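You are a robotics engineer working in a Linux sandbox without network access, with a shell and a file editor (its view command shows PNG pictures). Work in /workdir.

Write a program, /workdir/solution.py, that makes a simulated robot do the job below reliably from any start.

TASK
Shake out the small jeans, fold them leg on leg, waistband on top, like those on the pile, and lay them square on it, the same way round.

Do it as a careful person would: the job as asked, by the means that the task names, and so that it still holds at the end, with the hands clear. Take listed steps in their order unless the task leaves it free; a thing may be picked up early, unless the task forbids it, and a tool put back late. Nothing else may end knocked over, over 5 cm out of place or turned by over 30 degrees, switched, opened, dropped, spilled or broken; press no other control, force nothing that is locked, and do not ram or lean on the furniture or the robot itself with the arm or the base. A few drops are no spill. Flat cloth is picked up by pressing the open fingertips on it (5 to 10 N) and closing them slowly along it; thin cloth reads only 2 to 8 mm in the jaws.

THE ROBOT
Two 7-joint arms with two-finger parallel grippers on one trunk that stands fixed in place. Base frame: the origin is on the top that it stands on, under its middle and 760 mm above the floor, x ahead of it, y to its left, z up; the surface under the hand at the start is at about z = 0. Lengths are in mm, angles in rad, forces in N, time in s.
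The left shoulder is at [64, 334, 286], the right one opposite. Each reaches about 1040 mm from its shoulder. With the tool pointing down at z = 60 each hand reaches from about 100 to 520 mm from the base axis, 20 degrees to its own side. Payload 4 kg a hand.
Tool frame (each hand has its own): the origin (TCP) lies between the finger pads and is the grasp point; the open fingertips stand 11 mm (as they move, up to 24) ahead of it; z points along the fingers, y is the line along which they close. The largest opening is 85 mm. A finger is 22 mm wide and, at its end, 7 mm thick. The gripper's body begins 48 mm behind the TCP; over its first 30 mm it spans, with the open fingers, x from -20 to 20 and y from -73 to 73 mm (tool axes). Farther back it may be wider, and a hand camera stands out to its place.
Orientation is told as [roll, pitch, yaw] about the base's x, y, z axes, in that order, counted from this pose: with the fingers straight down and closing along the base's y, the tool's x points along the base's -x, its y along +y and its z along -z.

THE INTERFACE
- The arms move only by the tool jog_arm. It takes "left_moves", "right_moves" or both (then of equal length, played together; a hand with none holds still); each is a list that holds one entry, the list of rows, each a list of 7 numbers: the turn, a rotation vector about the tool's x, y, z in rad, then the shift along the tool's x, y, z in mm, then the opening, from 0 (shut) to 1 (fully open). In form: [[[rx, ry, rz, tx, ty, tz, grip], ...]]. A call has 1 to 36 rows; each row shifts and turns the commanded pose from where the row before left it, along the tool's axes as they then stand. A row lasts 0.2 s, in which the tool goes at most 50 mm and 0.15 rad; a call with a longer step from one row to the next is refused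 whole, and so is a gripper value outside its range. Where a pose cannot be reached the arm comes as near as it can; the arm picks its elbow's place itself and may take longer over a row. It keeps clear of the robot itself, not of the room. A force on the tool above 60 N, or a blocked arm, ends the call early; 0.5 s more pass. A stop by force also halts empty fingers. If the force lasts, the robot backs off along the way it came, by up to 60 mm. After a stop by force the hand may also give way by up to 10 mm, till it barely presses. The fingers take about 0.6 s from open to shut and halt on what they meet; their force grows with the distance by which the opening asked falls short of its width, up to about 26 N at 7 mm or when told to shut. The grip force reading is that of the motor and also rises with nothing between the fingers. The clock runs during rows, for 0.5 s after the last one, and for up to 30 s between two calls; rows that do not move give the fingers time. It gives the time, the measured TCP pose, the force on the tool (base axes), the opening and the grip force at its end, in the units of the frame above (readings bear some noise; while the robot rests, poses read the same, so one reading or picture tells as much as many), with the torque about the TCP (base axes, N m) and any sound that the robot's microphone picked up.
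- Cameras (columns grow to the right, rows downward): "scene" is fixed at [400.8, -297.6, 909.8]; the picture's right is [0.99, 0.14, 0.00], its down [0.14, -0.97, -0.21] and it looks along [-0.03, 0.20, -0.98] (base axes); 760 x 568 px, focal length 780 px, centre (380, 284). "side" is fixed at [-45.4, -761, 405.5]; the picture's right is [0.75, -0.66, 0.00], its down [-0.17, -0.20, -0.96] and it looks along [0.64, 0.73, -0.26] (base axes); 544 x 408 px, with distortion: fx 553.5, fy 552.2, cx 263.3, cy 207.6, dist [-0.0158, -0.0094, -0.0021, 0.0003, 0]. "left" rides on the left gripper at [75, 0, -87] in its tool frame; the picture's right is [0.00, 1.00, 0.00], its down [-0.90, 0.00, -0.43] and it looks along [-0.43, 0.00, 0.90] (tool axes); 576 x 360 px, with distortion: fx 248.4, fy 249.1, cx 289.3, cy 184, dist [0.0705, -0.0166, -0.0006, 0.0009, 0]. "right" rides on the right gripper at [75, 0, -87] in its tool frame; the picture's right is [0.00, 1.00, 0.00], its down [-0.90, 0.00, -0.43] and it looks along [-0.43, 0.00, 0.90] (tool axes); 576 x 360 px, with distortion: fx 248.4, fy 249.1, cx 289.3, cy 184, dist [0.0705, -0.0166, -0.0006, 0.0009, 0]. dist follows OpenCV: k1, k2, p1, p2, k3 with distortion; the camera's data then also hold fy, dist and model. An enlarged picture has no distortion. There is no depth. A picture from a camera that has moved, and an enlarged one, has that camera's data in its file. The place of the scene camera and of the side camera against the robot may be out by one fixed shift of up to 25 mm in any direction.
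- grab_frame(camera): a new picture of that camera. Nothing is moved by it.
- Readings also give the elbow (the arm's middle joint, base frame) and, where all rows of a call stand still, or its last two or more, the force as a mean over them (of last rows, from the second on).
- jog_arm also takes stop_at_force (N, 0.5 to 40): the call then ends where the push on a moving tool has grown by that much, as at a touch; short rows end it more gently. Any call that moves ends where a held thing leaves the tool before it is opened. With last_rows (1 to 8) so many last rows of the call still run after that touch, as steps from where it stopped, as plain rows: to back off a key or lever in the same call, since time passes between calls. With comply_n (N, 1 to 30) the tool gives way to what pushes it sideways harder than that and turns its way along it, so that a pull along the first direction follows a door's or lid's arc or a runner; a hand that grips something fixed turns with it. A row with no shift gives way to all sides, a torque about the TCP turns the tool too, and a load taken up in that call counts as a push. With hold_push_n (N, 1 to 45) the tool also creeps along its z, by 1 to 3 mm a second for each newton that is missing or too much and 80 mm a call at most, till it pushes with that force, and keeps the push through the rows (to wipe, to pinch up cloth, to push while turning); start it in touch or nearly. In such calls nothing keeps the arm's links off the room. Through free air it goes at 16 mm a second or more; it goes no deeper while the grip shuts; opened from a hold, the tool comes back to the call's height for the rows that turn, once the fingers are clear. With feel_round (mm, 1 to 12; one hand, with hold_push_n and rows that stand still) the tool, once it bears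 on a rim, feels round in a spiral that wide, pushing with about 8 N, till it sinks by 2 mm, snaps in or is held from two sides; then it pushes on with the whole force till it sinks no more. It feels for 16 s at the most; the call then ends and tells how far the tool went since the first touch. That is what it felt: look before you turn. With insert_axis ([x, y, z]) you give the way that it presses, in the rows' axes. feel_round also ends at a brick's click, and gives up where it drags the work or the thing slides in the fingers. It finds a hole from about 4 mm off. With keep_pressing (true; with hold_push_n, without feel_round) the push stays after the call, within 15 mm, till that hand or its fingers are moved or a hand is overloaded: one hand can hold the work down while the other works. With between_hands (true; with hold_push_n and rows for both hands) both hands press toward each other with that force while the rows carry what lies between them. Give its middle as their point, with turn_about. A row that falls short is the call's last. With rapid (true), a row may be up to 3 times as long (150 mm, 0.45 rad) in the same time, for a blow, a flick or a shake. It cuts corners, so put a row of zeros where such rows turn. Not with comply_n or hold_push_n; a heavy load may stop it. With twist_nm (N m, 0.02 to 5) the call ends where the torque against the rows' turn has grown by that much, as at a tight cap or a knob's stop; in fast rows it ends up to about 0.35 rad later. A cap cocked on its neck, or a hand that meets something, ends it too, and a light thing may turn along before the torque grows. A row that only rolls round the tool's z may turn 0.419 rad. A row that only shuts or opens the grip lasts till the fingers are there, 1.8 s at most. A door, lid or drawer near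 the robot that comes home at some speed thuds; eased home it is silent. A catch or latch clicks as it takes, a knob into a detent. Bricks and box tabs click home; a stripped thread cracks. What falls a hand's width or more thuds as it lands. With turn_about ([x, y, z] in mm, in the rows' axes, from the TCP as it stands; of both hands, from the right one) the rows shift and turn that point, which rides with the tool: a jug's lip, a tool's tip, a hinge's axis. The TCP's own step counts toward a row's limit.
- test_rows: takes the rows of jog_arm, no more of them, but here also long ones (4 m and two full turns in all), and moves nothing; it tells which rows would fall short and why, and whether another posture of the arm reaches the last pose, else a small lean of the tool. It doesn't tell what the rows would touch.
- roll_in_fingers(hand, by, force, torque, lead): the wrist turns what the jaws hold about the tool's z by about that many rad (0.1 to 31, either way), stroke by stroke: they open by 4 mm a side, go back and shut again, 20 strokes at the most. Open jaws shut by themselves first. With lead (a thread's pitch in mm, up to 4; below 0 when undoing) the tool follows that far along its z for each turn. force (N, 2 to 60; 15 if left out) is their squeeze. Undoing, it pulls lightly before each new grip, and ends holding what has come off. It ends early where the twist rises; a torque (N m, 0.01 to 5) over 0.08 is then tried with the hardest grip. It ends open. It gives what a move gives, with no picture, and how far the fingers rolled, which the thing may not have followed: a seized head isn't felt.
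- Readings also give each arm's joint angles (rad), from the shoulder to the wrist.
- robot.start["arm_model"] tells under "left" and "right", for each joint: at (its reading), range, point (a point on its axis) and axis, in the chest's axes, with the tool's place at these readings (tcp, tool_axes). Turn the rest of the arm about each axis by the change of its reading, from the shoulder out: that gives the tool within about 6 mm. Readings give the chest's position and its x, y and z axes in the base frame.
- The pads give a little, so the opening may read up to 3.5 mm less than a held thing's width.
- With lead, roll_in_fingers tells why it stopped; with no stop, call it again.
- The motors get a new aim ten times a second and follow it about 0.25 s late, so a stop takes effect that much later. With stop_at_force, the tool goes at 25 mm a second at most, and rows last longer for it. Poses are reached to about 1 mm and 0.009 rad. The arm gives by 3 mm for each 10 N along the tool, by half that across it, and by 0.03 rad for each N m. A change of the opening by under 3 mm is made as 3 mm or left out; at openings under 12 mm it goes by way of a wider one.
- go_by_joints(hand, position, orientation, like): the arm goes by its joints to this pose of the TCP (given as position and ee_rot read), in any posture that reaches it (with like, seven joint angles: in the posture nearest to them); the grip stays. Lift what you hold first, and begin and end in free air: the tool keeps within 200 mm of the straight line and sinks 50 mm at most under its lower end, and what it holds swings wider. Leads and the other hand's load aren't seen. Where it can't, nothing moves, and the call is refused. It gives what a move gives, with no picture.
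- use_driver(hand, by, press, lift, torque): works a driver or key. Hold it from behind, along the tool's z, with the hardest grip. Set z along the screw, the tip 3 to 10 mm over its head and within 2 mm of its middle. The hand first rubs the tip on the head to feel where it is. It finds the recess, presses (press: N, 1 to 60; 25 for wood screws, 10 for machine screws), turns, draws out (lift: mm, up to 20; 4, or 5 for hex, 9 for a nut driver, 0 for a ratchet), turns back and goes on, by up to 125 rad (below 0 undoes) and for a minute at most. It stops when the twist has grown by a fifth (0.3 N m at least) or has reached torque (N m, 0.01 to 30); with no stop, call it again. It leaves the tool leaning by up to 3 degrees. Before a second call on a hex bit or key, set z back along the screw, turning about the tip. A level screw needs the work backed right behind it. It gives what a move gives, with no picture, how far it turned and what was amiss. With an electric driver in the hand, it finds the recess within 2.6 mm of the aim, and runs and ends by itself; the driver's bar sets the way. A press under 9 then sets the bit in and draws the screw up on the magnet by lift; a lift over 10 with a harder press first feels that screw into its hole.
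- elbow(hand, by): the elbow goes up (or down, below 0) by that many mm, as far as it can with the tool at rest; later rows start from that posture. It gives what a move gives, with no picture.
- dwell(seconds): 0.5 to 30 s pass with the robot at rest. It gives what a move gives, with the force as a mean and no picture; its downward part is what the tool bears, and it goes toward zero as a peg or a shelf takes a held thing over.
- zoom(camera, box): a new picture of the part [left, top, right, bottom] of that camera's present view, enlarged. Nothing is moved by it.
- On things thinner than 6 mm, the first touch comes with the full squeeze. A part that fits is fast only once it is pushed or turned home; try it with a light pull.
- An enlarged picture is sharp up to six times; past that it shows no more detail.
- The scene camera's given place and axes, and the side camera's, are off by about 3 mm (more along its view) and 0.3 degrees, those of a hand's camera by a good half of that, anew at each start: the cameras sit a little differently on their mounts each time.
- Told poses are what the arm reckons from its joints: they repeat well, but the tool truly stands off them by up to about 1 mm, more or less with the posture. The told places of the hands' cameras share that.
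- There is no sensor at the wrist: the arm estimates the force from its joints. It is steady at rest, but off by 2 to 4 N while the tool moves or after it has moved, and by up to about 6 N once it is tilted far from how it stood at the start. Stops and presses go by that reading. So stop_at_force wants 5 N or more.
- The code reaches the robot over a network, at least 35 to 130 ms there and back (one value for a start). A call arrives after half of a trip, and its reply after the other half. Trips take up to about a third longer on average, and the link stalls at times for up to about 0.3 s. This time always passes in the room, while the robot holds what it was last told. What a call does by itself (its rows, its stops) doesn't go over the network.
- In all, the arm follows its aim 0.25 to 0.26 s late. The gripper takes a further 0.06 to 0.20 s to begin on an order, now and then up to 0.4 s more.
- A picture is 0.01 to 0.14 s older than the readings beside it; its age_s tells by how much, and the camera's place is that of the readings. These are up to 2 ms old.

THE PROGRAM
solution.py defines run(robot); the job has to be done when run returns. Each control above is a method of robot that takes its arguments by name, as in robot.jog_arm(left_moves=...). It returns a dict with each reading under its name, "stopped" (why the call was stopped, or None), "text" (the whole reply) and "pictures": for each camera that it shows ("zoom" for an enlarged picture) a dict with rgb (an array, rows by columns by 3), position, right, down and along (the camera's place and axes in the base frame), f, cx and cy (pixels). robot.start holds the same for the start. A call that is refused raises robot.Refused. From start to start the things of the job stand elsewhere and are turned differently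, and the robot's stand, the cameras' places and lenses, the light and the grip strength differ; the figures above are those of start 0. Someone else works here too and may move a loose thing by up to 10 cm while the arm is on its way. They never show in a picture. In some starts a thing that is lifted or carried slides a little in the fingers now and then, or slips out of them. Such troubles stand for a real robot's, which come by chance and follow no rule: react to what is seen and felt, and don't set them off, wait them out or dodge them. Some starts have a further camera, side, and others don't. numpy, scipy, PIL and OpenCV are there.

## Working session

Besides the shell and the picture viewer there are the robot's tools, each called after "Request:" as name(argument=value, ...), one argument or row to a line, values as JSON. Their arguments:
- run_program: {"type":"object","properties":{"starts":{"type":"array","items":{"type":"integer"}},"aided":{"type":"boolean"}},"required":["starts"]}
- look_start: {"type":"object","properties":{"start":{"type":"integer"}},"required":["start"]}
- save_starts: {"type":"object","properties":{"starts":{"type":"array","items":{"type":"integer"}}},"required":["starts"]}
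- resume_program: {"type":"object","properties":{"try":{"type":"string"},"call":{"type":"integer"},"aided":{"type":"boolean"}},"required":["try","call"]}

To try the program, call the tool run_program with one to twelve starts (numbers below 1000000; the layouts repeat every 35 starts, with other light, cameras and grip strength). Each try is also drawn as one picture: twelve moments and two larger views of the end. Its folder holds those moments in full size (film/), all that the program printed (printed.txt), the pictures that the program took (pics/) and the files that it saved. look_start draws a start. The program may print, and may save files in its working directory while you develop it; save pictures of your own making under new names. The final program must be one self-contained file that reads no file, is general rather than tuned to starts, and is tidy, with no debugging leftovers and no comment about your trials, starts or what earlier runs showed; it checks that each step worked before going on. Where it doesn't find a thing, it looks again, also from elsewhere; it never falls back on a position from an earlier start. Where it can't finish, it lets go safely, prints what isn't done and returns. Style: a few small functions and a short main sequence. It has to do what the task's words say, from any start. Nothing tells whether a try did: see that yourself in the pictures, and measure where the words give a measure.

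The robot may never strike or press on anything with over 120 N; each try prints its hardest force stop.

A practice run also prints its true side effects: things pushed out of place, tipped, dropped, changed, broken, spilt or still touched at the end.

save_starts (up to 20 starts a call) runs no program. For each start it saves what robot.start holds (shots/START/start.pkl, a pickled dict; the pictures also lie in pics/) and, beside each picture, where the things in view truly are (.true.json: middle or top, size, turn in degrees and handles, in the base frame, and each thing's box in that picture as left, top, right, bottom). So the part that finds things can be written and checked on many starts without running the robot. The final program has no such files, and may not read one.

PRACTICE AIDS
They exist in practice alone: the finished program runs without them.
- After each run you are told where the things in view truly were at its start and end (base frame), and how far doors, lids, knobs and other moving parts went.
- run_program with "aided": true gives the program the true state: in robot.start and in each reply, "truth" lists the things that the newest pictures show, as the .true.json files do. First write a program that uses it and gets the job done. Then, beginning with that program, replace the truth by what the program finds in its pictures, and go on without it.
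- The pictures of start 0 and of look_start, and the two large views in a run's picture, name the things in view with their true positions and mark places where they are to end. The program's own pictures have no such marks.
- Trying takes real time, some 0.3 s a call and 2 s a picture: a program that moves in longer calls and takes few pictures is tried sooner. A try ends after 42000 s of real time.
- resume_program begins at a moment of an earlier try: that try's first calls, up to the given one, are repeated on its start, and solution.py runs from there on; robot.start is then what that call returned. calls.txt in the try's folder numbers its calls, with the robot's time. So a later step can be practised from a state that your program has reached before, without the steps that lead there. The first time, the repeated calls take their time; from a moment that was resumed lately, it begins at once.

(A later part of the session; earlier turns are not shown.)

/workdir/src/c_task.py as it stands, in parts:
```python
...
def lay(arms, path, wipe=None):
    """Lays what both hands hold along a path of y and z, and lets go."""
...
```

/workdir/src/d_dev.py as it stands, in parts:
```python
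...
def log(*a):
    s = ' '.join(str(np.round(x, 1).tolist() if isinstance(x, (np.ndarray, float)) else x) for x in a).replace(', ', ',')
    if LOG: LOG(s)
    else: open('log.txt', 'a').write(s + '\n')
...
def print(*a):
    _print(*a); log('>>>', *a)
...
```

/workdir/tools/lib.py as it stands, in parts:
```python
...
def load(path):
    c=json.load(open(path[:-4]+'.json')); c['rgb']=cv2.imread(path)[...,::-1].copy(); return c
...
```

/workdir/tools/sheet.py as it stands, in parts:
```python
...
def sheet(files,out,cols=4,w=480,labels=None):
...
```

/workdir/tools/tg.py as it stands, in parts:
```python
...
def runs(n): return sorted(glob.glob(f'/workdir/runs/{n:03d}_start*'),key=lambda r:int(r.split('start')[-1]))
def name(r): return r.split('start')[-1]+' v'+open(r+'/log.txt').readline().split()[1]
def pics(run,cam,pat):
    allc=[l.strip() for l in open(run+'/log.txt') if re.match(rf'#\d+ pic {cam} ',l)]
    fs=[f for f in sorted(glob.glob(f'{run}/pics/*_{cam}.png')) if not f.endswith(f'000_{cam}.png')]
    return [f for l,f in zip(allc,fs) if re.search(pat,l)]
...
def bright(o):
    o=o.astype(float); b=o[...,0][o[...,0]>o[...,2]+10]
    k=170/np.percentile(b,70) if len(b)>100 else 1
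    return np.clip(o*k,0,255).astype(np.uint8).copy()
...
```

View /workdir/viz/a.png

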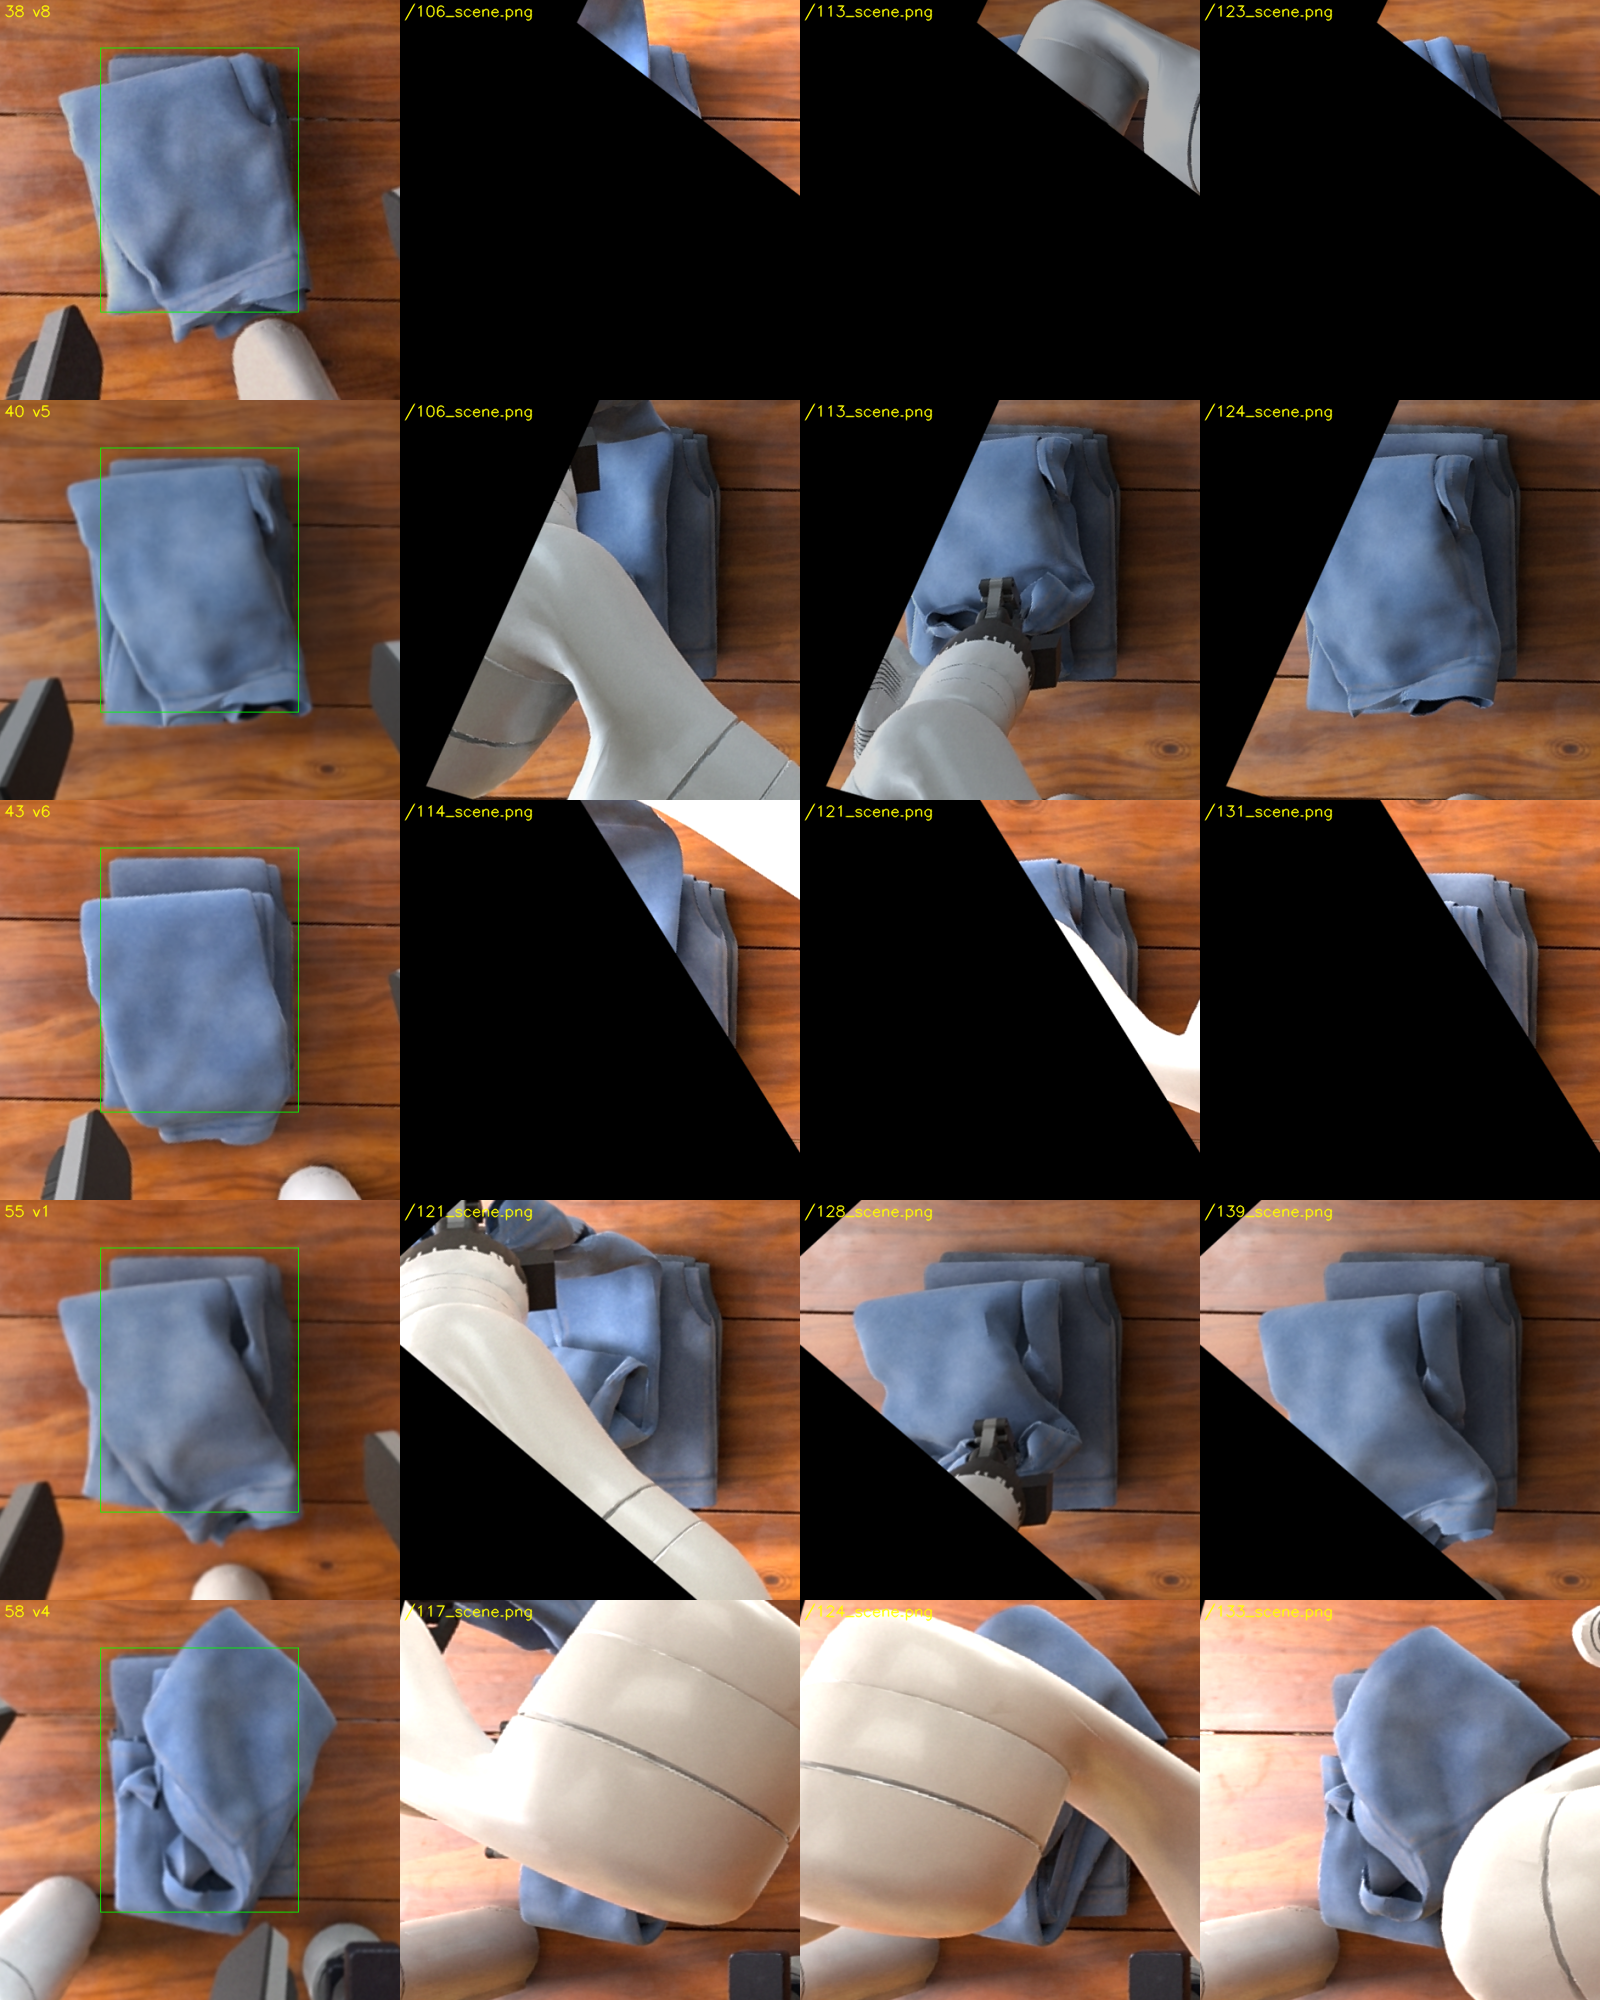

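```bash
cd /workdir; ls shots | tr '\n' ' '; python3 - <<'EOF'
import sys; sys.path.insert(0,'/workdir/tools')
from tg import *
fs=sorted(glob.glob('shots/*/pics/000_side.png'),key=lambda f:int(f.split('/')[1]))
for f in fs:
    c=json.load(open(f[:-4]+'.json')); print(f.split('/')[1],np.round(c['position']),np.round(c['along'],2))
sheet(fs[:20],'viz/a.png',4,490,[f.split('/')[1] for f in fs[:20]])
EOF
grep -h 'blocked' runs/010_*/log.txt runs/009_*/log.txt runs/008_*/log.txt | grep '^#' | cut -c1-300 | awk '{print}' | wc -l; grep -c blocked runs/010_*/log.txt runs/009_*/log.txt | grep -v ':0'
```

```text
0 1 10 11 12 13 14 15 16 17 18 19 2 20 21 22 23 24 25 26 27 28 29 3 30 31 32 33 34 35 36 4 5 6 7 70 8 9 0 [ -45. -761.  406.] [ 0.64  0.73 -0.26]
1 [1166.  -86.  326.] [-0.97  0.08 -0.21]
2 [1025. -253.  344.] [-0.88  0.4  -0.25]
3 [939. -47. 462.] [-0.9   0.1  -0.43]
4 [663. 508. 306.] [-0.47 -0.87 -0.17]
5 [  94. -624.  339.] [ 0.52  0.84 -0.18]
6 [1004.   66.  419.] [-0.85 -0.46 -0.24]
7 [861. 320. 409.] [-0.58 -0.76 -0.29]
8 [1000.    3.  479.] [-0.88  0.13 -0.46]
9 [851. 484. 314.] [-0.72 -0.67 -0.18]
10 [619. 599. 328.] [-0.42 -0.89 -0.18]
11 [865. 515. 365.] [-0.56 -0.79 -0.25]
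12 [1147. -397.  321.] [-0.95  0.23 -0.2 ]
13 [ 911. -367.  344.] [-0.8   0.54 -0.24]
14 [1038.  422.  391.] [-0.8  -0.53 -0.29]
15 [195. 624. 462.] [ 0.2  -0.92 -0.33]
16 [ 159. -615.  434.] [ 0.27  0.91 -0.33]
17 [1238.  484.  428.] [-0.85 -0.47 -0.25]
18 [1086.   -5.  435.] [-0.91  0.05 -0.41]
19 [868. 303. 465.] [-0.77 -0.48 -0.41]
20 [985. 232. 424.] [-0.85 -0.39 -0.35]
21 [935. 115. 467.] [-0.84 -0.36 -0.41]
22 [ 154. -675.  344.] [ 0.26  0.95 -0.19]
23 [ 122. -964.  352.] [ 0.34  0.92 -0.19]
24 [708. 496. 352.] [-0.52 -0.82 -0.23]
25 [1393.  322.  603.] [-0.82 -0.44 -0.37]
26 [888. 519. 402.] [-0.68 -0.67 -0.29]
27 [124. 662. 408.] [ 0.3  -0.92 -0.26]
28 [758. 499. 364.] [-0.6  -0.76 -0.24]
29 [760. 458. 328.] [-0.58 -0.79 -0.21]
30 [1165.   53.  419.] [-0.9  -0.31 -0.32]
31 [978.  23. 358.] [-0.96 -0.   -0.28]
32 [1053.  220.  486.] [-0.83 -0.33 -0.44]
33 [1199.  352.  540.] [-0.85 -0.37 -0.36]
34 [ 972. -332.  350.] [-0.85  0.46 -0.26]
35 [1048. -181.  484.] [-0.9  -0.02 -0.43]
36 [ 112. -562.  347.] [ 0.59  0.79 -0.19]
70 [1424. -546.  532.] [-0.91  0.25 -0.32]
69
runs/010_start36/log.txt:12
runs/010_start42/log.txt:28
runs/010_start43/log.txt:2
runs/010_start47/log.txt:15
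runs/010_start60/log.txt:27
runs/009_start2/log.txt:2
runs/009_start8/log.txt:2
```

View /workdir/viz/a.png

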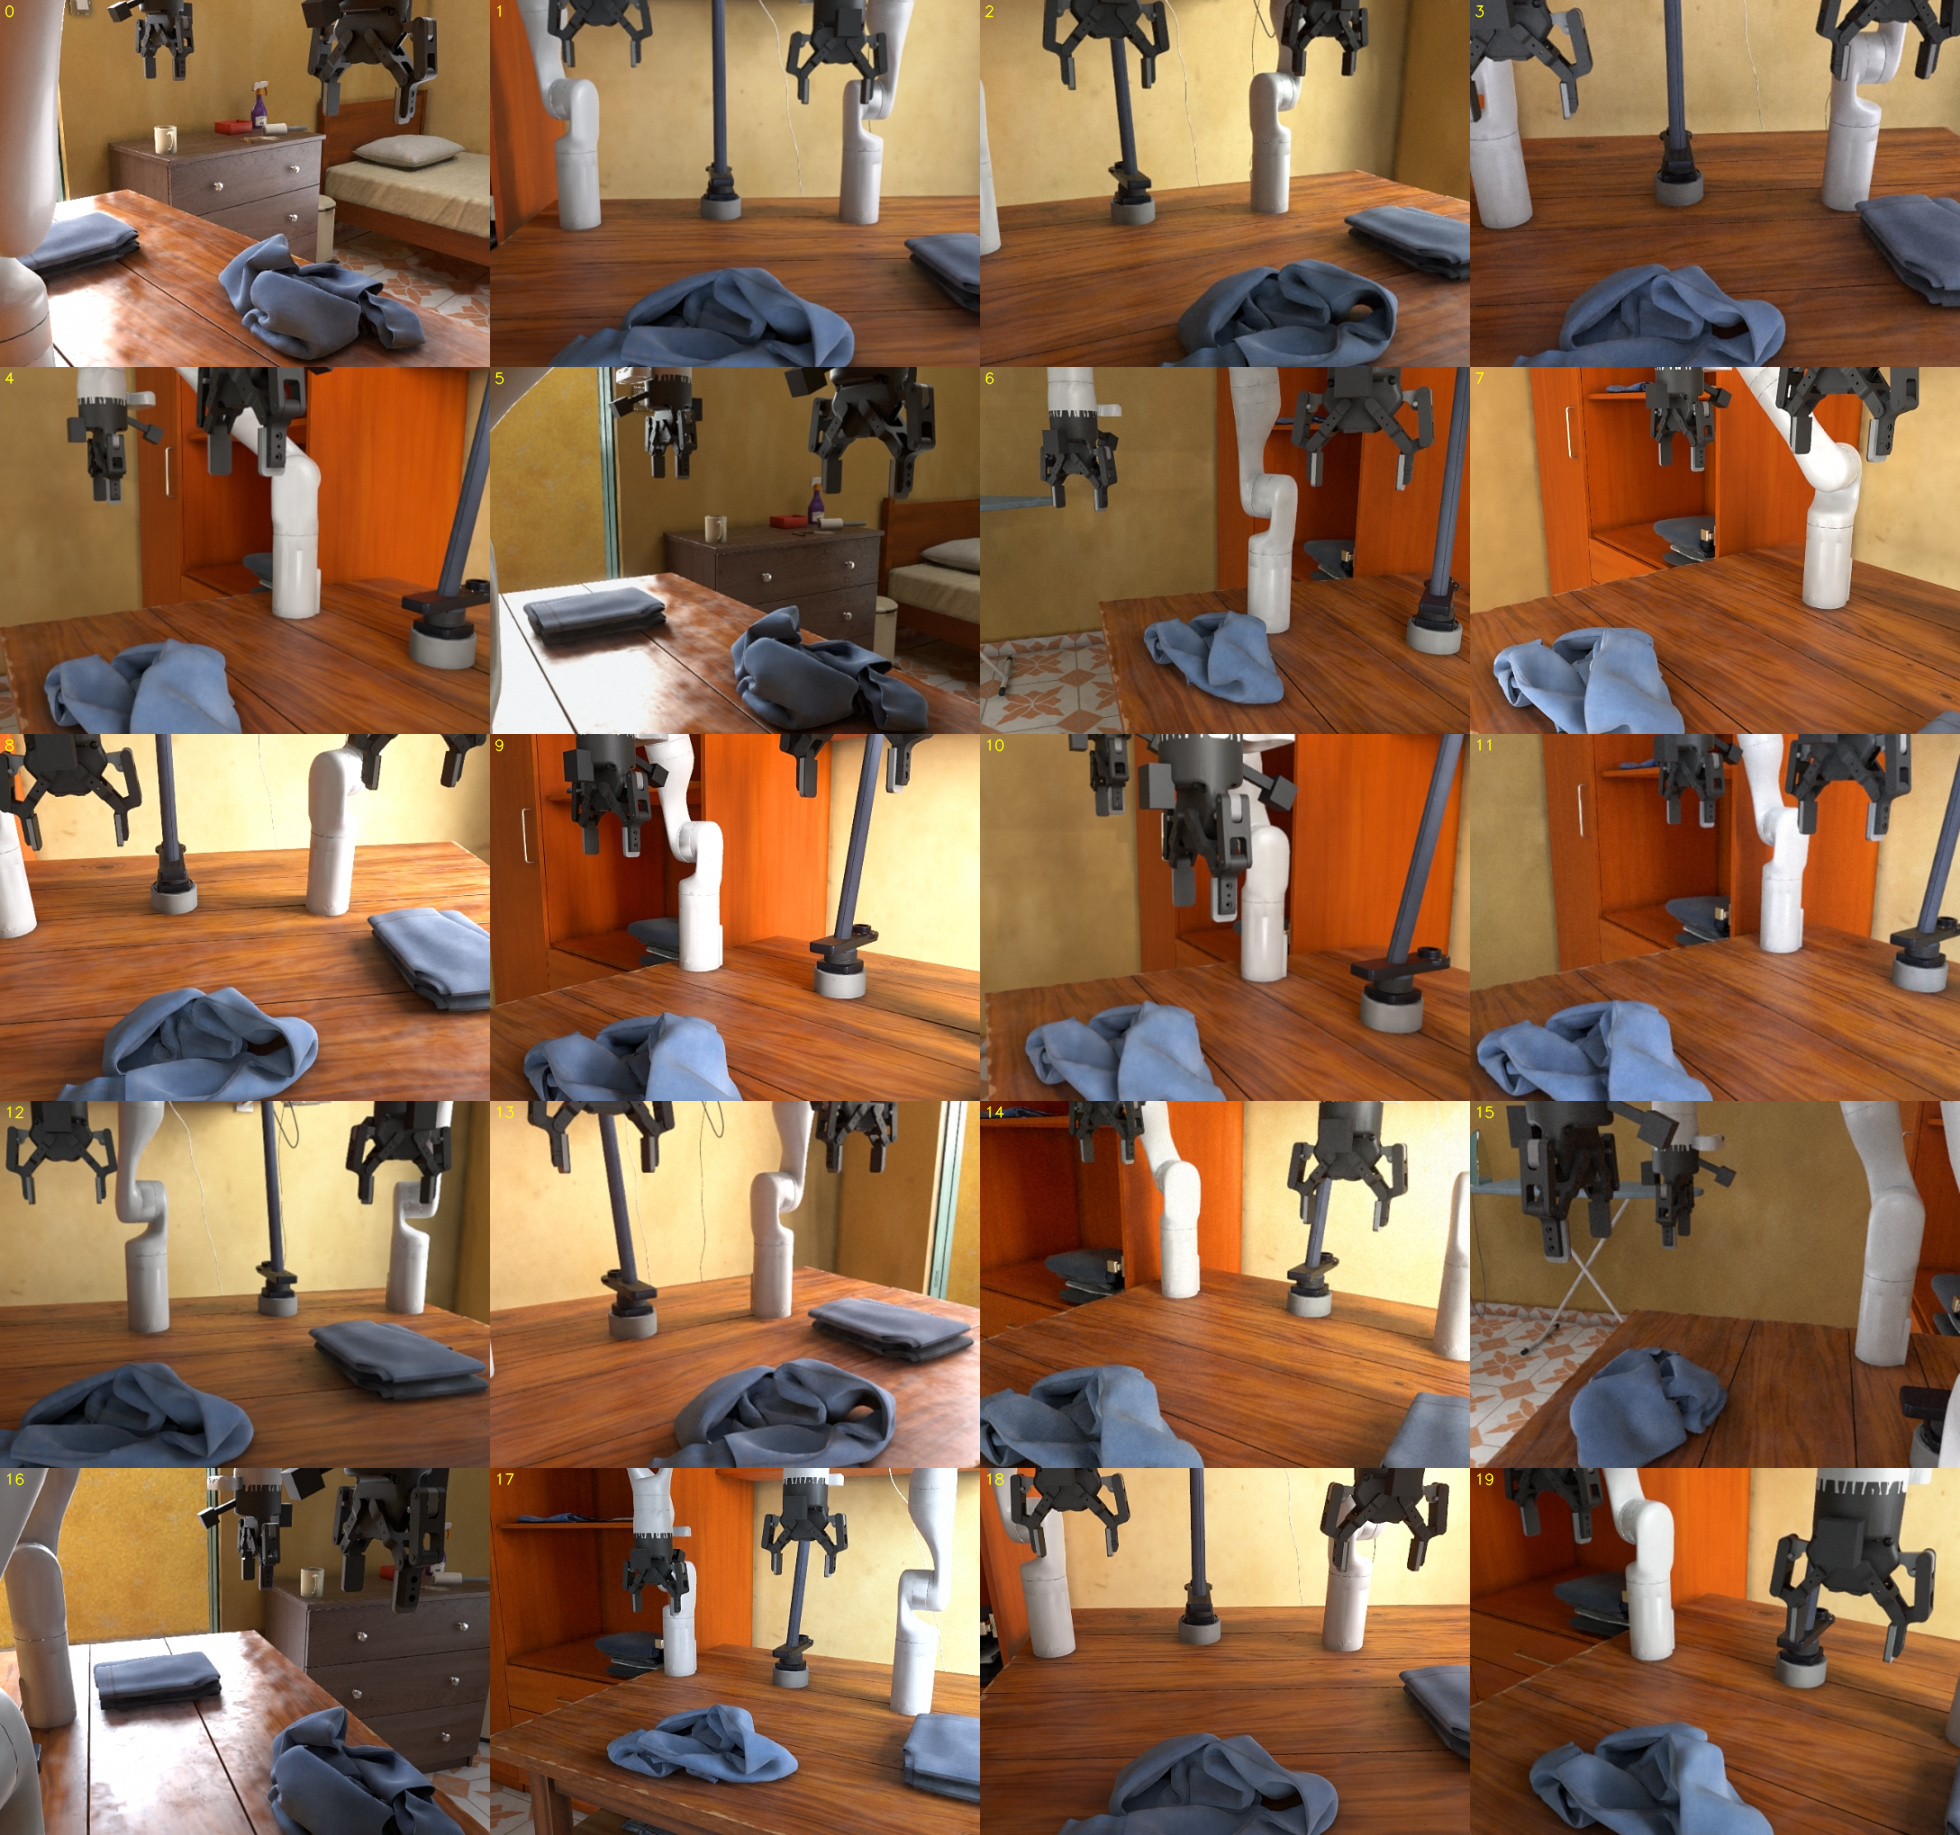

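```bash
cd /workdir; grep -h blocked runs/009_*/log.txt | cut -c1-280; for s in 35 37 38 40 43 55 56 58; do echo == $s; python3 - $s <<'EOF'
import sys,re
for l in open(f'/workdir/runs/010_start{sys.argv[1]}/log.txt'):
    m=re.match(r'#(\d+) \[(\S+)\] (\S+) s(\d+) l:(\S+) w(\S+) F\S+ L(\S+) q\S+ r:(\S+) w(\S+) F\S+ L(\S+) q\S+(.*)',l)
    if m and (m[3].endswith('.pinch') or m[3] in('shake_out.shake','stack.rest','shake_out.lay.rest','lift_strip.move') or m[11].strip()): print(m[1],m[2],m[3],'s'+m[4],m[5],m[6],m[7],'|',m[8],m[9],m[10],m[11][:70])
    if 'denim_at np.True' in l or 'find_strip (' in l: print(l.strip())
EOF
done
```

```text
#43 [117.3/4152] look s0 l:[381,45,320] w80.3 F[-1,2,1] L[18,-16] q[1.0,0.0,0.3,1.9,-0.0,0.8,-0.5] r:[334,-291,312] w80.7 F[1,0,0] L[16,9] q[-2.6,0.3,-2.6,2.1,0.0,1.0,0.1] stopped in row 7 (right hand): the arm was blocked (upper arm on something outside); the c
core.Trouble: stopped in row 7 (right hand): the arm was blocked (upper arm on something outside); the commanded pose is now the measured one
#43 [109.6/4216] look s0 l:[356,171,372] w85.1 F[2,0,4] L[24,-11] q[0.6,-0.3,0.1,2.0,0.1,1.0,-0.3] r:[331,-258,366] w85.1 F[1,0,0] L[19,6] q[-2.3,0.4,-2.7,2.0,0.2,1.2,-0.2] stopped in row 8 (right hand): the arm was blocked (upper arm on something outside); the c
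core.Trouble: stopped in row 8 (right hand): the arm was blocked (upper arm on something outside); the commanded pose is now the measured one
== 35
15 29.4/303 hold_by_hems.pinch s0 [403,-54,381] 85.3 [17,-19] | [577,-453,14] 8.3 [1,0]  
25 56.9/1424 hold_by_hems.pinch s0 [429,-198,7] 9.6 [0,-1] | [411,-420,858] 8.1 [62,-43]  
41 93.5/2694 shake_out.pinch s0 [394,-113,8] 7.5 [-5,-3] | [232,-200,8] 6.5 [-14,-6]  
44 102.4/2949 shake_out.shake s0 [493,118,746] 6.0 [44,-26] | [311,120,743] 3.9 [23,48]  
47 105.6/3036 shake_out.lay.rest s0 [492,264,735] 6.0 [44,-22] | [309,266,736] 3.9 [17,60]  
59 126.9/3464 shake_out.move s0 [361,-112,380] 85.3 [22,-28] | [399,-634,86] 85.3 [0,3]  stopped in row 3 (right hand): the held thing left the tool; the comm
== 37
13 27.5/255 hold_by_hems.pinch s0 [385,217,379] 85.2 [24,-8] | [641,-126,10] 8.0 [0,1]  
23 54.7/1405 hold_by_hems.pinch s0 [421,-185,8] 8.0 [0,-1] | [409,-418,854] 7.6 [61,-43]  
41 94.0/2495 shake_out.pinch s0 [428,263,8] 6.8 [0,0] | [262,219,6] 8.8 [0,0]  
44 102.8/2746 shake_out.shake s0 [483,121,747] 6.4 [46,-23] | [317,118,744] 8.8 [25,47]  
47 106.6/2850 shake_out.lay.rest s0 [483,404,734] 6.4 [48,-14] | [314,406,737] 9.2 [21,73]  
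== 38
13 29.3/321 hold_by_hems.pinch s0 [378,179,380] 85.2 [23,-11] | [517,-203,11] 8.9 [0,0]  
23 52.4/1276 hold_by_hems.pinch s0 [420,-170,11] 9.1 [0,-1] | [412,-420,856] 7.9 [62,-43]  
40 91.1/2507 shake_out.pinch s0 [395,199,6] 7.9 [-2,-1] | [228,140,6] 10.3 [0,0]  
43 100.4/2762 shake_out.shake s0 [480,119,744] 4.3 [44,-24] | [303,121,745] 9.6 [25,47]  
46 103.9/2846 shake_out.lay.rest s0 [481,357,735] 4.3 [46,-18] | [304,357,737] 9.6 [21,67]  
61 136.0/3332 fold_legs.pinch s0 [286,260,9] 7.7 [4,24] | [272,-382,11] 3.1 [6,33]  
= find_strip (([459.90,-465.24]),([498.86,259.99]),(-2.92))
77 156.2/3792 lift_strip.pinch s0 [497,189,18] 10.1 [0,0] | [466,-396,17] 17.3 [3,0]  
78 158.1/3848 lift_strip.move s0 [488,38,203] 9.6 [0,0] | [474,-244,202] 17.3 [3,0]  
82 165.6/4050 stack.rest s0 [171,435,321] 9.1 [0,0] | [407,406,341] 8.4 [10,35]  
== 40
13 27.8/264 hold_by_hems.pinch s0 [391,132,379] 85.2 [22,-13] | [602,-245,12] 8.8 [0,0]  
23 51.9/1273 hold_by_hems.pinch s0 [397,-243,9] 7.7 [0,0] | [411,-420,857] 8.0 [62,-44]  
39 90.3/2556 shake_out.pinch s0 [407,91,6] 6.5 [0,0] | [232,70,6] 10.4 [0,0]  
42 108.4/3028 shake_out.shake s0 [484,120,745] 3.2 [46,-23] | [313,120,744] 10.4 [27,47]  
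45 113.0/3137 shake_out.lay.rest s0 [483,305,736] 3.2 [45,-18] | [313,304,735] 10.4 [20,62]  
59 143.3/3682 fold_legs.pinch s0 [292,209,7] 2.7 [4,18] | [285,-424,8] 4.4 [6,23]  
= find_strip (([452.50,-516.05]),([491.64,199.49]),(-10.24))
76 167.8/4058 lift_strip.pinch s0 [489,129,18] 8.8 [0,0] | [457,-447,18] 8.8 [4,0]  
77 170.4/4126 lift_strip.move s0 [480,-22,203] 8.0 [0,0] | [466,-295,202] 8.0 [3,0]  
81 176.7/4302 stack.rest s0 [271,376,312] 7.7 [0,0] | [506,346,340] 7.7 [14,33]  
== 43
17 32.4/257 hold_by_hems.pinch s0 [385,219,380] 85.2 [24,-8] | [607,-138,11] 8.8 [0,0]  
27 60.5/1312 hold_by_hems.pinch s0 [423,-161,6] 8.4 [0,0] | [411,-420,856] 6.0 [62,-43]  
45 104.0/2491 shake_out.pinch s0 [423,276,6] 5.6 [-3,-1] | [245,248,6] 7.2 [0,0]  
48 113.3/2752 shake_out.shake s0 [486,121,745] 5.6 [45,-24] | [315,123,744] 4.4 [24,47]  
51 117.1/2846 shake_out.lay.rest s0 [486,405,734] 5.6 [48,-15] | [315,405,736] 4.4 [20,73]  
65 146.2/3314 fold_legs.pinch s0 [287,311,9] 8.0 [-3,-30] | [268,-299,9] 2.8 [-3,-27]  
= find_strip (([473.19,-390.82]),([497.44,329.55]),(-11.87))
83 174.1/3806 lift_strip.pinch s0 [497,261,13] 10.4 [0,0] | [478,-320,14] 13.2 [4,0]  
84 176.6/3871 lift_strip.move s0 [491,109,201] 8.0 [0,0] | [484,-170,205] 13.2 [3,0]  
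88 183.7/4061 stack.rest s0 [223,477,316] 8.0 [0,0] | [459,446,343] 11.6 [17,42]  
103 201.8/4497 overhang.move s0 [317,458,385] 85.2 [20,10] | [309,-202,348] 85.2 [18,8]  stopped in row 8 (right hand): the arm was blocked (forearm on someth
105 204.1/4502 overhang.swing s0 [309,444,380] 85.2 [21,9] | [307,-215,363] 85.2 [17,7]  stopped (right hand): the arm was blocked (upper arm on something out
== 55
13 30.0/334 hold_by_hems.pinch s0 [390,135,379] 85.2 [22,-13] | [607,-196,11] 8.8 [0,0]  
23 52.6/1247 hold_by_hems.pinch s0 [438,-186,6] 4.4 [0,-1] | [411,-418,855] 8.4 [62,-43]  
39 94.1/2515 shake_out.pinch s0 [401,109,6] 10.8 [0,0] | [246,44,7] 8.8 [0,0]  
42 109.8/2903 shake_out.shake s0 [480,121,744] 6.0 [45,-23] | [319,120,745] 8.4 [26,46]  
45 114.8/3026 shake_out.lay.rest s0 [480,309,736] 6.0 [44,-19] | [319,310,736] 8.4 [21,63]  
59 144.0/3533 fold_legs.pinch s0 [278,158,7] 7.6 [4,14] | [272,-429,8] 2.8 [6,23]  
= find_strip (([443.87,-538.28]),([491.19,183.55]),(-2.97))
75 171.2/4066 lift_strip.pinch s0 [487,127,13] 4.4 [0,0] | [448,-485,14] 8.8 [3,0]  
76 173.8/4120 lift_strip.move s0 [477,-24,202] 4.4 [0,0] | [458,-334,203] 4.8 [3,0]  
= denim_at np.True_
79 175.9/4165 lift_strip.move s0 [488,127,21] 4.4 [0,0] | [449,-486,22] 4.4 [3,0]  
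= find_strip (([440.36,-522.20]),([490.24,171.47]),(-1.31))
90 195.8/4464 lift_strip.pinch s0 [487,107,13] 7.6 [0,0] | [446,-460,16] 8.4 [3,0]  
91 197.7/4511 lift_strip.move s0 [476,-42,201] 7.2 [0,0] | [456,-308,202] 8.0 [3,0]  
95 204.2/4646 stack.rest s0 [219,389,303] 6.8 [0,0] | [455,360,355] 7.6 [11,33]  
== 56
13 27.6/272 hold_by_hems.pinch s0 [386,86,381] 85.1 [20,-15] | [546,-245,11] 8.3 [0,0]  
23 51.5/1201 hold_by_hems.pinch s0 [441,-127,7] 10.2 [1,0] | [413,-420,857] 8.3 [62,-43]  
39 89.5/2531 shake_out.pinch s0 [383,36,7] 8.3 [0,0] | [224,34,6] 8.3 [6,-1]  
42 103.2/2886 shake_out.shake s0 [470,121,746] 8.0 [44,-24] | [314,123,744] 7.0 [31,44]  
45 106.5/2973 shake_out.lay.rest s0 [471,265,734] 8.0 [43,-20] | [314,265,734] 7.0 [23,58]  
== 58
16 34.6/312 hold_by_hems.pinch s0 [350,-49,379] 85.2 [15,-20] | [430,-440,10] 8.0 [0,0]  
26 59.8/1318 hold_by_hems.pinch s0 [423,-171,9] 6.8 [0,0] | [408,-421,855] 6.4 [62,-43]  
42 93.4/2479 shake_out.pinch s0 [401,-55,8] 6.0 [-3,-1] | [231,-93,8] 6.8 [-8,-2]  
45 105.0/2816 shake_out.shake s0 [424,122,745] 4.4 [41,-26] | [256,120,745] 4.0 [18,49]  
48 108.4/2904 shake_out.lay.rest s0 [425,264,735] 4.4 [41,-20] | [256,265,735] 4.0 [14,59]  
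60 129.2/3315 shake_out.move s0 [310,-109,378] 85.2 [15,-29] | [343,-635,82] 85.2 [0,9]  stopped in row 3 (right hand): the held thing left the tool; the comm
69 153.4/3697 fold_legs.pinch s0 [271,-11,6] 7.2 [0,0] | [227,-632,7] 8.4 [1,6]  
= find_strip (([404.19,-708.30]),([426.19,-4.92]),(0.05))
86 183.0/4173 lift_strip.pinch s0 [425,-62,14] 6.8 [0,0] | [407,-651,19] 3.2 [27,-1]  
87 185.4/4236 lift_strip.move s0 [419,-213,201] 6.4 [0,0] | [415,-501,209] 3.2 [27,0]  
91 191.6/4375 stack.rest s0 [125,185,313] 6.4 [-4,-4] | [361,156,353] 3.2 [11,14]  
```

```bash
cd /workdir; python3 - <<'EOF'
import sys; sys.path.insert(0,'/workdir/tools')
from tg import *
ims=[];lab=[]
for r in runs(10):
    for f in pics(r,'side','pre stack')+pics(r,'side','post .*overhang'): ims.append(bright(cv2.imread(f))); lab.append(name(r))
sheet(ims,'viz/b.png',3,540,lab)
EOF
grep -v ' pic ' runs/010_start58/log.txt | cut -c1-250 | tail -32
```

```text
   = leg_end (([404.19,-708.30]),([-0.02,-0.99]))
   = leg_end (([426.19,-4.92]),([0.07,0.99]))
   = find_strip (([404.19,-708.30]),([426.19,-4.92]),(0.05))
#83 [172.4/3925] lift_strip.pinch.touch.move s0 l:[425,-30,113] w70.4 F[0,3,0] L[0,0] q[0.9,0.7,0.2,1.5,-0.1,0.9,-0.6] r:[402,-684,111] w70.4 F[0,0,0] L[27,-1] q[-0.9,0.5,0.3,2.0,-1.0,0.7,1.9] 
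#84 [173.8/3937] lift_strip.pinch.touch.move s0 l:[425,-30,10] w70.4 F[0,3,1] L[0,0] q[0.9,0.8,0.1,1.6,-0.1,0.7,-0.6] r:[404,-682,15] w70.4 F[0,0,1] L[27,-1] q[-1.0,0.7,0.1,2.0,-1.3,0.5,2.3] 
#85 [175.2/3965] lift_strip.pinch.touch.rest s0 l:[426,-30,5] w70.4 F[-1,3,4] L[0,0] q[0.9,0.8,0.1,1.6,-0.1,0.7,-0.6] r:[407,-683,12] w70.8 F[-2,1,4] L[27,0] q[-1.0,0.7,0.1,2.0,-1.3,0.5,2.3] 
#86 [183.0/4173] lift_strip.pinch s0 l:[425,-62,14] w6.8 F[0,5,7] L[0,0] q[0.9,0.8,0.1,1.5,-0.2,0.8,-0.7] r:[407,-651,19] w3.2 F[0,0,8] L[27,-1] q[-1.0,0.7,0.0,2.1,-1.5,0.4,2.4] 
#87 [185.4/4236] lift_strip.move s0 l:[419,-213,201] w6.4 F[-1,2,0] L[0,0] q[1.0,0.9,0.2,0.7,-0.1,1.6,-0.9] r:[415,-501,209] w3.2 F[0,0,-1] L[27,0] q[-0.5,0.0,0.3,2.2,-0.6,0.6,1.1] 
    T {'centre': [412,-366,82],'top_z': 243,'own_corners': [[469,-215,238],[424,-187,205],[454,-596,73],[446,-517,200]],'lies_open': 0.28,'neck': [379,-520,146]}
   = denim_at np.False_
    T {'centre': [413,-366,82],'top_z': 243,'own_corners': [[469,-215,238],[424,-187,205],[459,-597,76],[446,-516,200]],'lies_open': 0.28,'neck': [380,-522,146]}
   = denim_at np.False_
#90 [190.0/4346] stack.move s1 l:[124,185,312] w6.4 F[1,2,0] L[-4,-5] q[1.3,-0.4,0.2,2.1,-0.0,1.4,-2.7] r:[361,157,353] w3.2 F[1,-1,-2] L[11,14] q[0.6,0.5,-0.8,1.2,0.5,1.3,0.2] 
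#91 [191.6/4375] stack.rest s0 l:[125,185,313] w6.4 F[1,2,0] L[-4,-4] q[1.3,-0.4,0.2,2.1,-0.0,1.4,-2.7] r:[361,156,353] w3.2 F[1,-1,-2] L[11,14] q[0.6,0.5,-0.8,1.2,0.4,1.3,0.2] 
#92 [193.4/4406] stack.move s1 l:[125,185,211] w6.4 F[-1,3,1] L[-9,1] q[1.3,-0.2,0.3,2.3,-0.1,1.2,-2.5] r:[398,155,263] w3.2 F[0,-1,-1] L[11,14] q[0.5,0.6,-0.7,1.4,0.5,1.1,0.2] 
#93 [195.4/4448] stack.move s0 l:[219,194,79] w6.4 F[-1,2,1] L[-9,1] q[1.0,0.3,0.5,2.4,-0.3,0.6,-1.8] r:[398,155,263] w3.2 F[0,-1,-1] L[11,14] q[0.5,0.6,-0.7,1.4,0.5,1.1,0.2] 
    T {'centre': [266,152,94],'top_z': 287,'own_corners': [[251,233,104],[195,200,87],[431,183,108],[418,185,249]],'lies_open': 0.28,'neck': [408,132,148]}
    T {'centre': [266,152,94],'top_z': 287,'own_corners': [[251,233,104],[195,200,87],[430,183,108],[418,185,249]],'lies_open': 0.28,'neck': [407,132,148]}
#96 [196.8/4479] stack.release s0 l:[219,194,80] w24.4 F[-1,3,1] L[-9,1] q[1.0,0.3,0.5,2.4,-0.3,0.6,-1.8] r:[398,155,263] w3.2 F[0,-1,-1] L[11,14] q[0.5,0.6,-0.7,1.4,0.5,1.1,0.2] 
#97 [198.0/4500] stack.release.move s1 l:[264,194,79] w24.4 F[-1,2,0] L[-3,-1] q[1.0,0.3,0.5,2.4,-0.3,0.5,-1.7] r:[398,155,263] w3.2 F[0,-1,-1] L[11,14] q[0.5,0.6,-0.7,1.4,0.5,1.1,0.2] 
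#98 [200.0/4536] stack.release.move s1 l:[273,194,180] w24.4 F[1,4,0] L[3,-5] q[1.1,-0.1,0.6,2.3,-0.0,0.8,-2.1] r:[398,155,263] w3.2 F[0,-1,-1] L[11,14] q[0.5,0.6,-0.7,1.4,0.5,1.1,0.2] 
#99 [202.3/4570] stack.move s1 l:[322,385,446] w85.2 F[0,3,0] L[13,-1] q[1.5,-0.6,0.7,1.6,0.6,1.9,-0.9] r:[398,155,263] w3.2 F[0,-1,-1] L[11,14] q[0.5,0.6,-0.7,1.4,0.5,1.1,0.2] 
#100 [205.3/4621] stack.move s0 l:[319,385,459] w85.2 F[0,2,0] L[13,-1] q[1.5,-0.6,0.7,1.6,0.6,1.9,-0.9] r:[166,139,95] w3.2 F[0,-1,0] L[-4,8] q[0.8,0.7,-0.7,1.8,0.5,0.7,-0.2] 
    T {'centre': [232,152,73],'top_z': 132,'own_corners': [[269,246,65],[210,198,96],[329,193,74],[201,182,107]],'lies_open': 0.25,'neck': [295,134,98]}
    T {'centre': [232,152,73],'top_z': 132,'own_corners': [[269,246,65],[210,198,96],[329,193,74],[201,182,107]],'lies_open': 0.25,'neck': [295,134,99]}
#103 [206.6/4648] stack.release s0 l:[319,385,459] w85.2 F[0,3,0] L[13,-1] q[1.5,-0.6,0.7,1.6,0.6,1.9,-0.9] r:[166,139,95] w24.4 F[0,-1,0] L[-4,8] q[0.8,0.7,-0.7,1.8,0.5,0.7,-0.2] 
#104 [207.8/4672] stack.release.move s0 l:[319,385,459] w85.2 F[0,3,0] L[13,-1] q[1.5,-0.6,0.7,1.6,0.6,1.9,-0.9] r:[117,139,81] w24.4 F[1,0,0] L[-4,8] q[0.9,0.7,-0.6,1.8,0.5,0.7,-0.3] 
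#105 [209.2/4697] stack.release.move s0 l:[319,385,459] w85.2 F[0,3,0] L[13,-1] q[1.5,-0.6,0.7,1.6,0.6,1.9,-0.9] r:[106,140,182] w24.4 F[-1,-1,-1] L[-5,8] q[0.9,0.5,-0.8,1.7,0.3,0.9,-0.2] 
#106 [211.1/4718] overhang.move s0 l:[247,170,381] w85.2 F[1,4,1] L[14,-11] q[1.8,-0.6,0.5,1.9,0.4,1.5,-0.7] r:[318,-259,368] w85.2 F[0,-1,-1] L[20,6] q[0.1,-0.4,-0.1,2.0,-0.1,1.2,0.1] 
#107 [214.9/4727] overhang.straighten.swing s0 l:[247,169,380] w85.2 F[-1,3,-1] L[14,-11] q[0.6,-0.4,-0.0,1.9,-0.0,1.3,0.0] r:[314,-261,380] w85.2 F[-1,-1,-1] L[20,5] q[0.1,-0.4,-0.1,2.0,-0.1,1.2,0.1] 
    T {'centre': [215,154,72],'top_z': 128,'own_corners': [[266,246,66],[213,205,100],[274,200,73],[137,184,106]],'lies_open': 0.24,'neck': [237,144,90]}
>>> The jeans lie on the pile and stick out by 44 mm.
```

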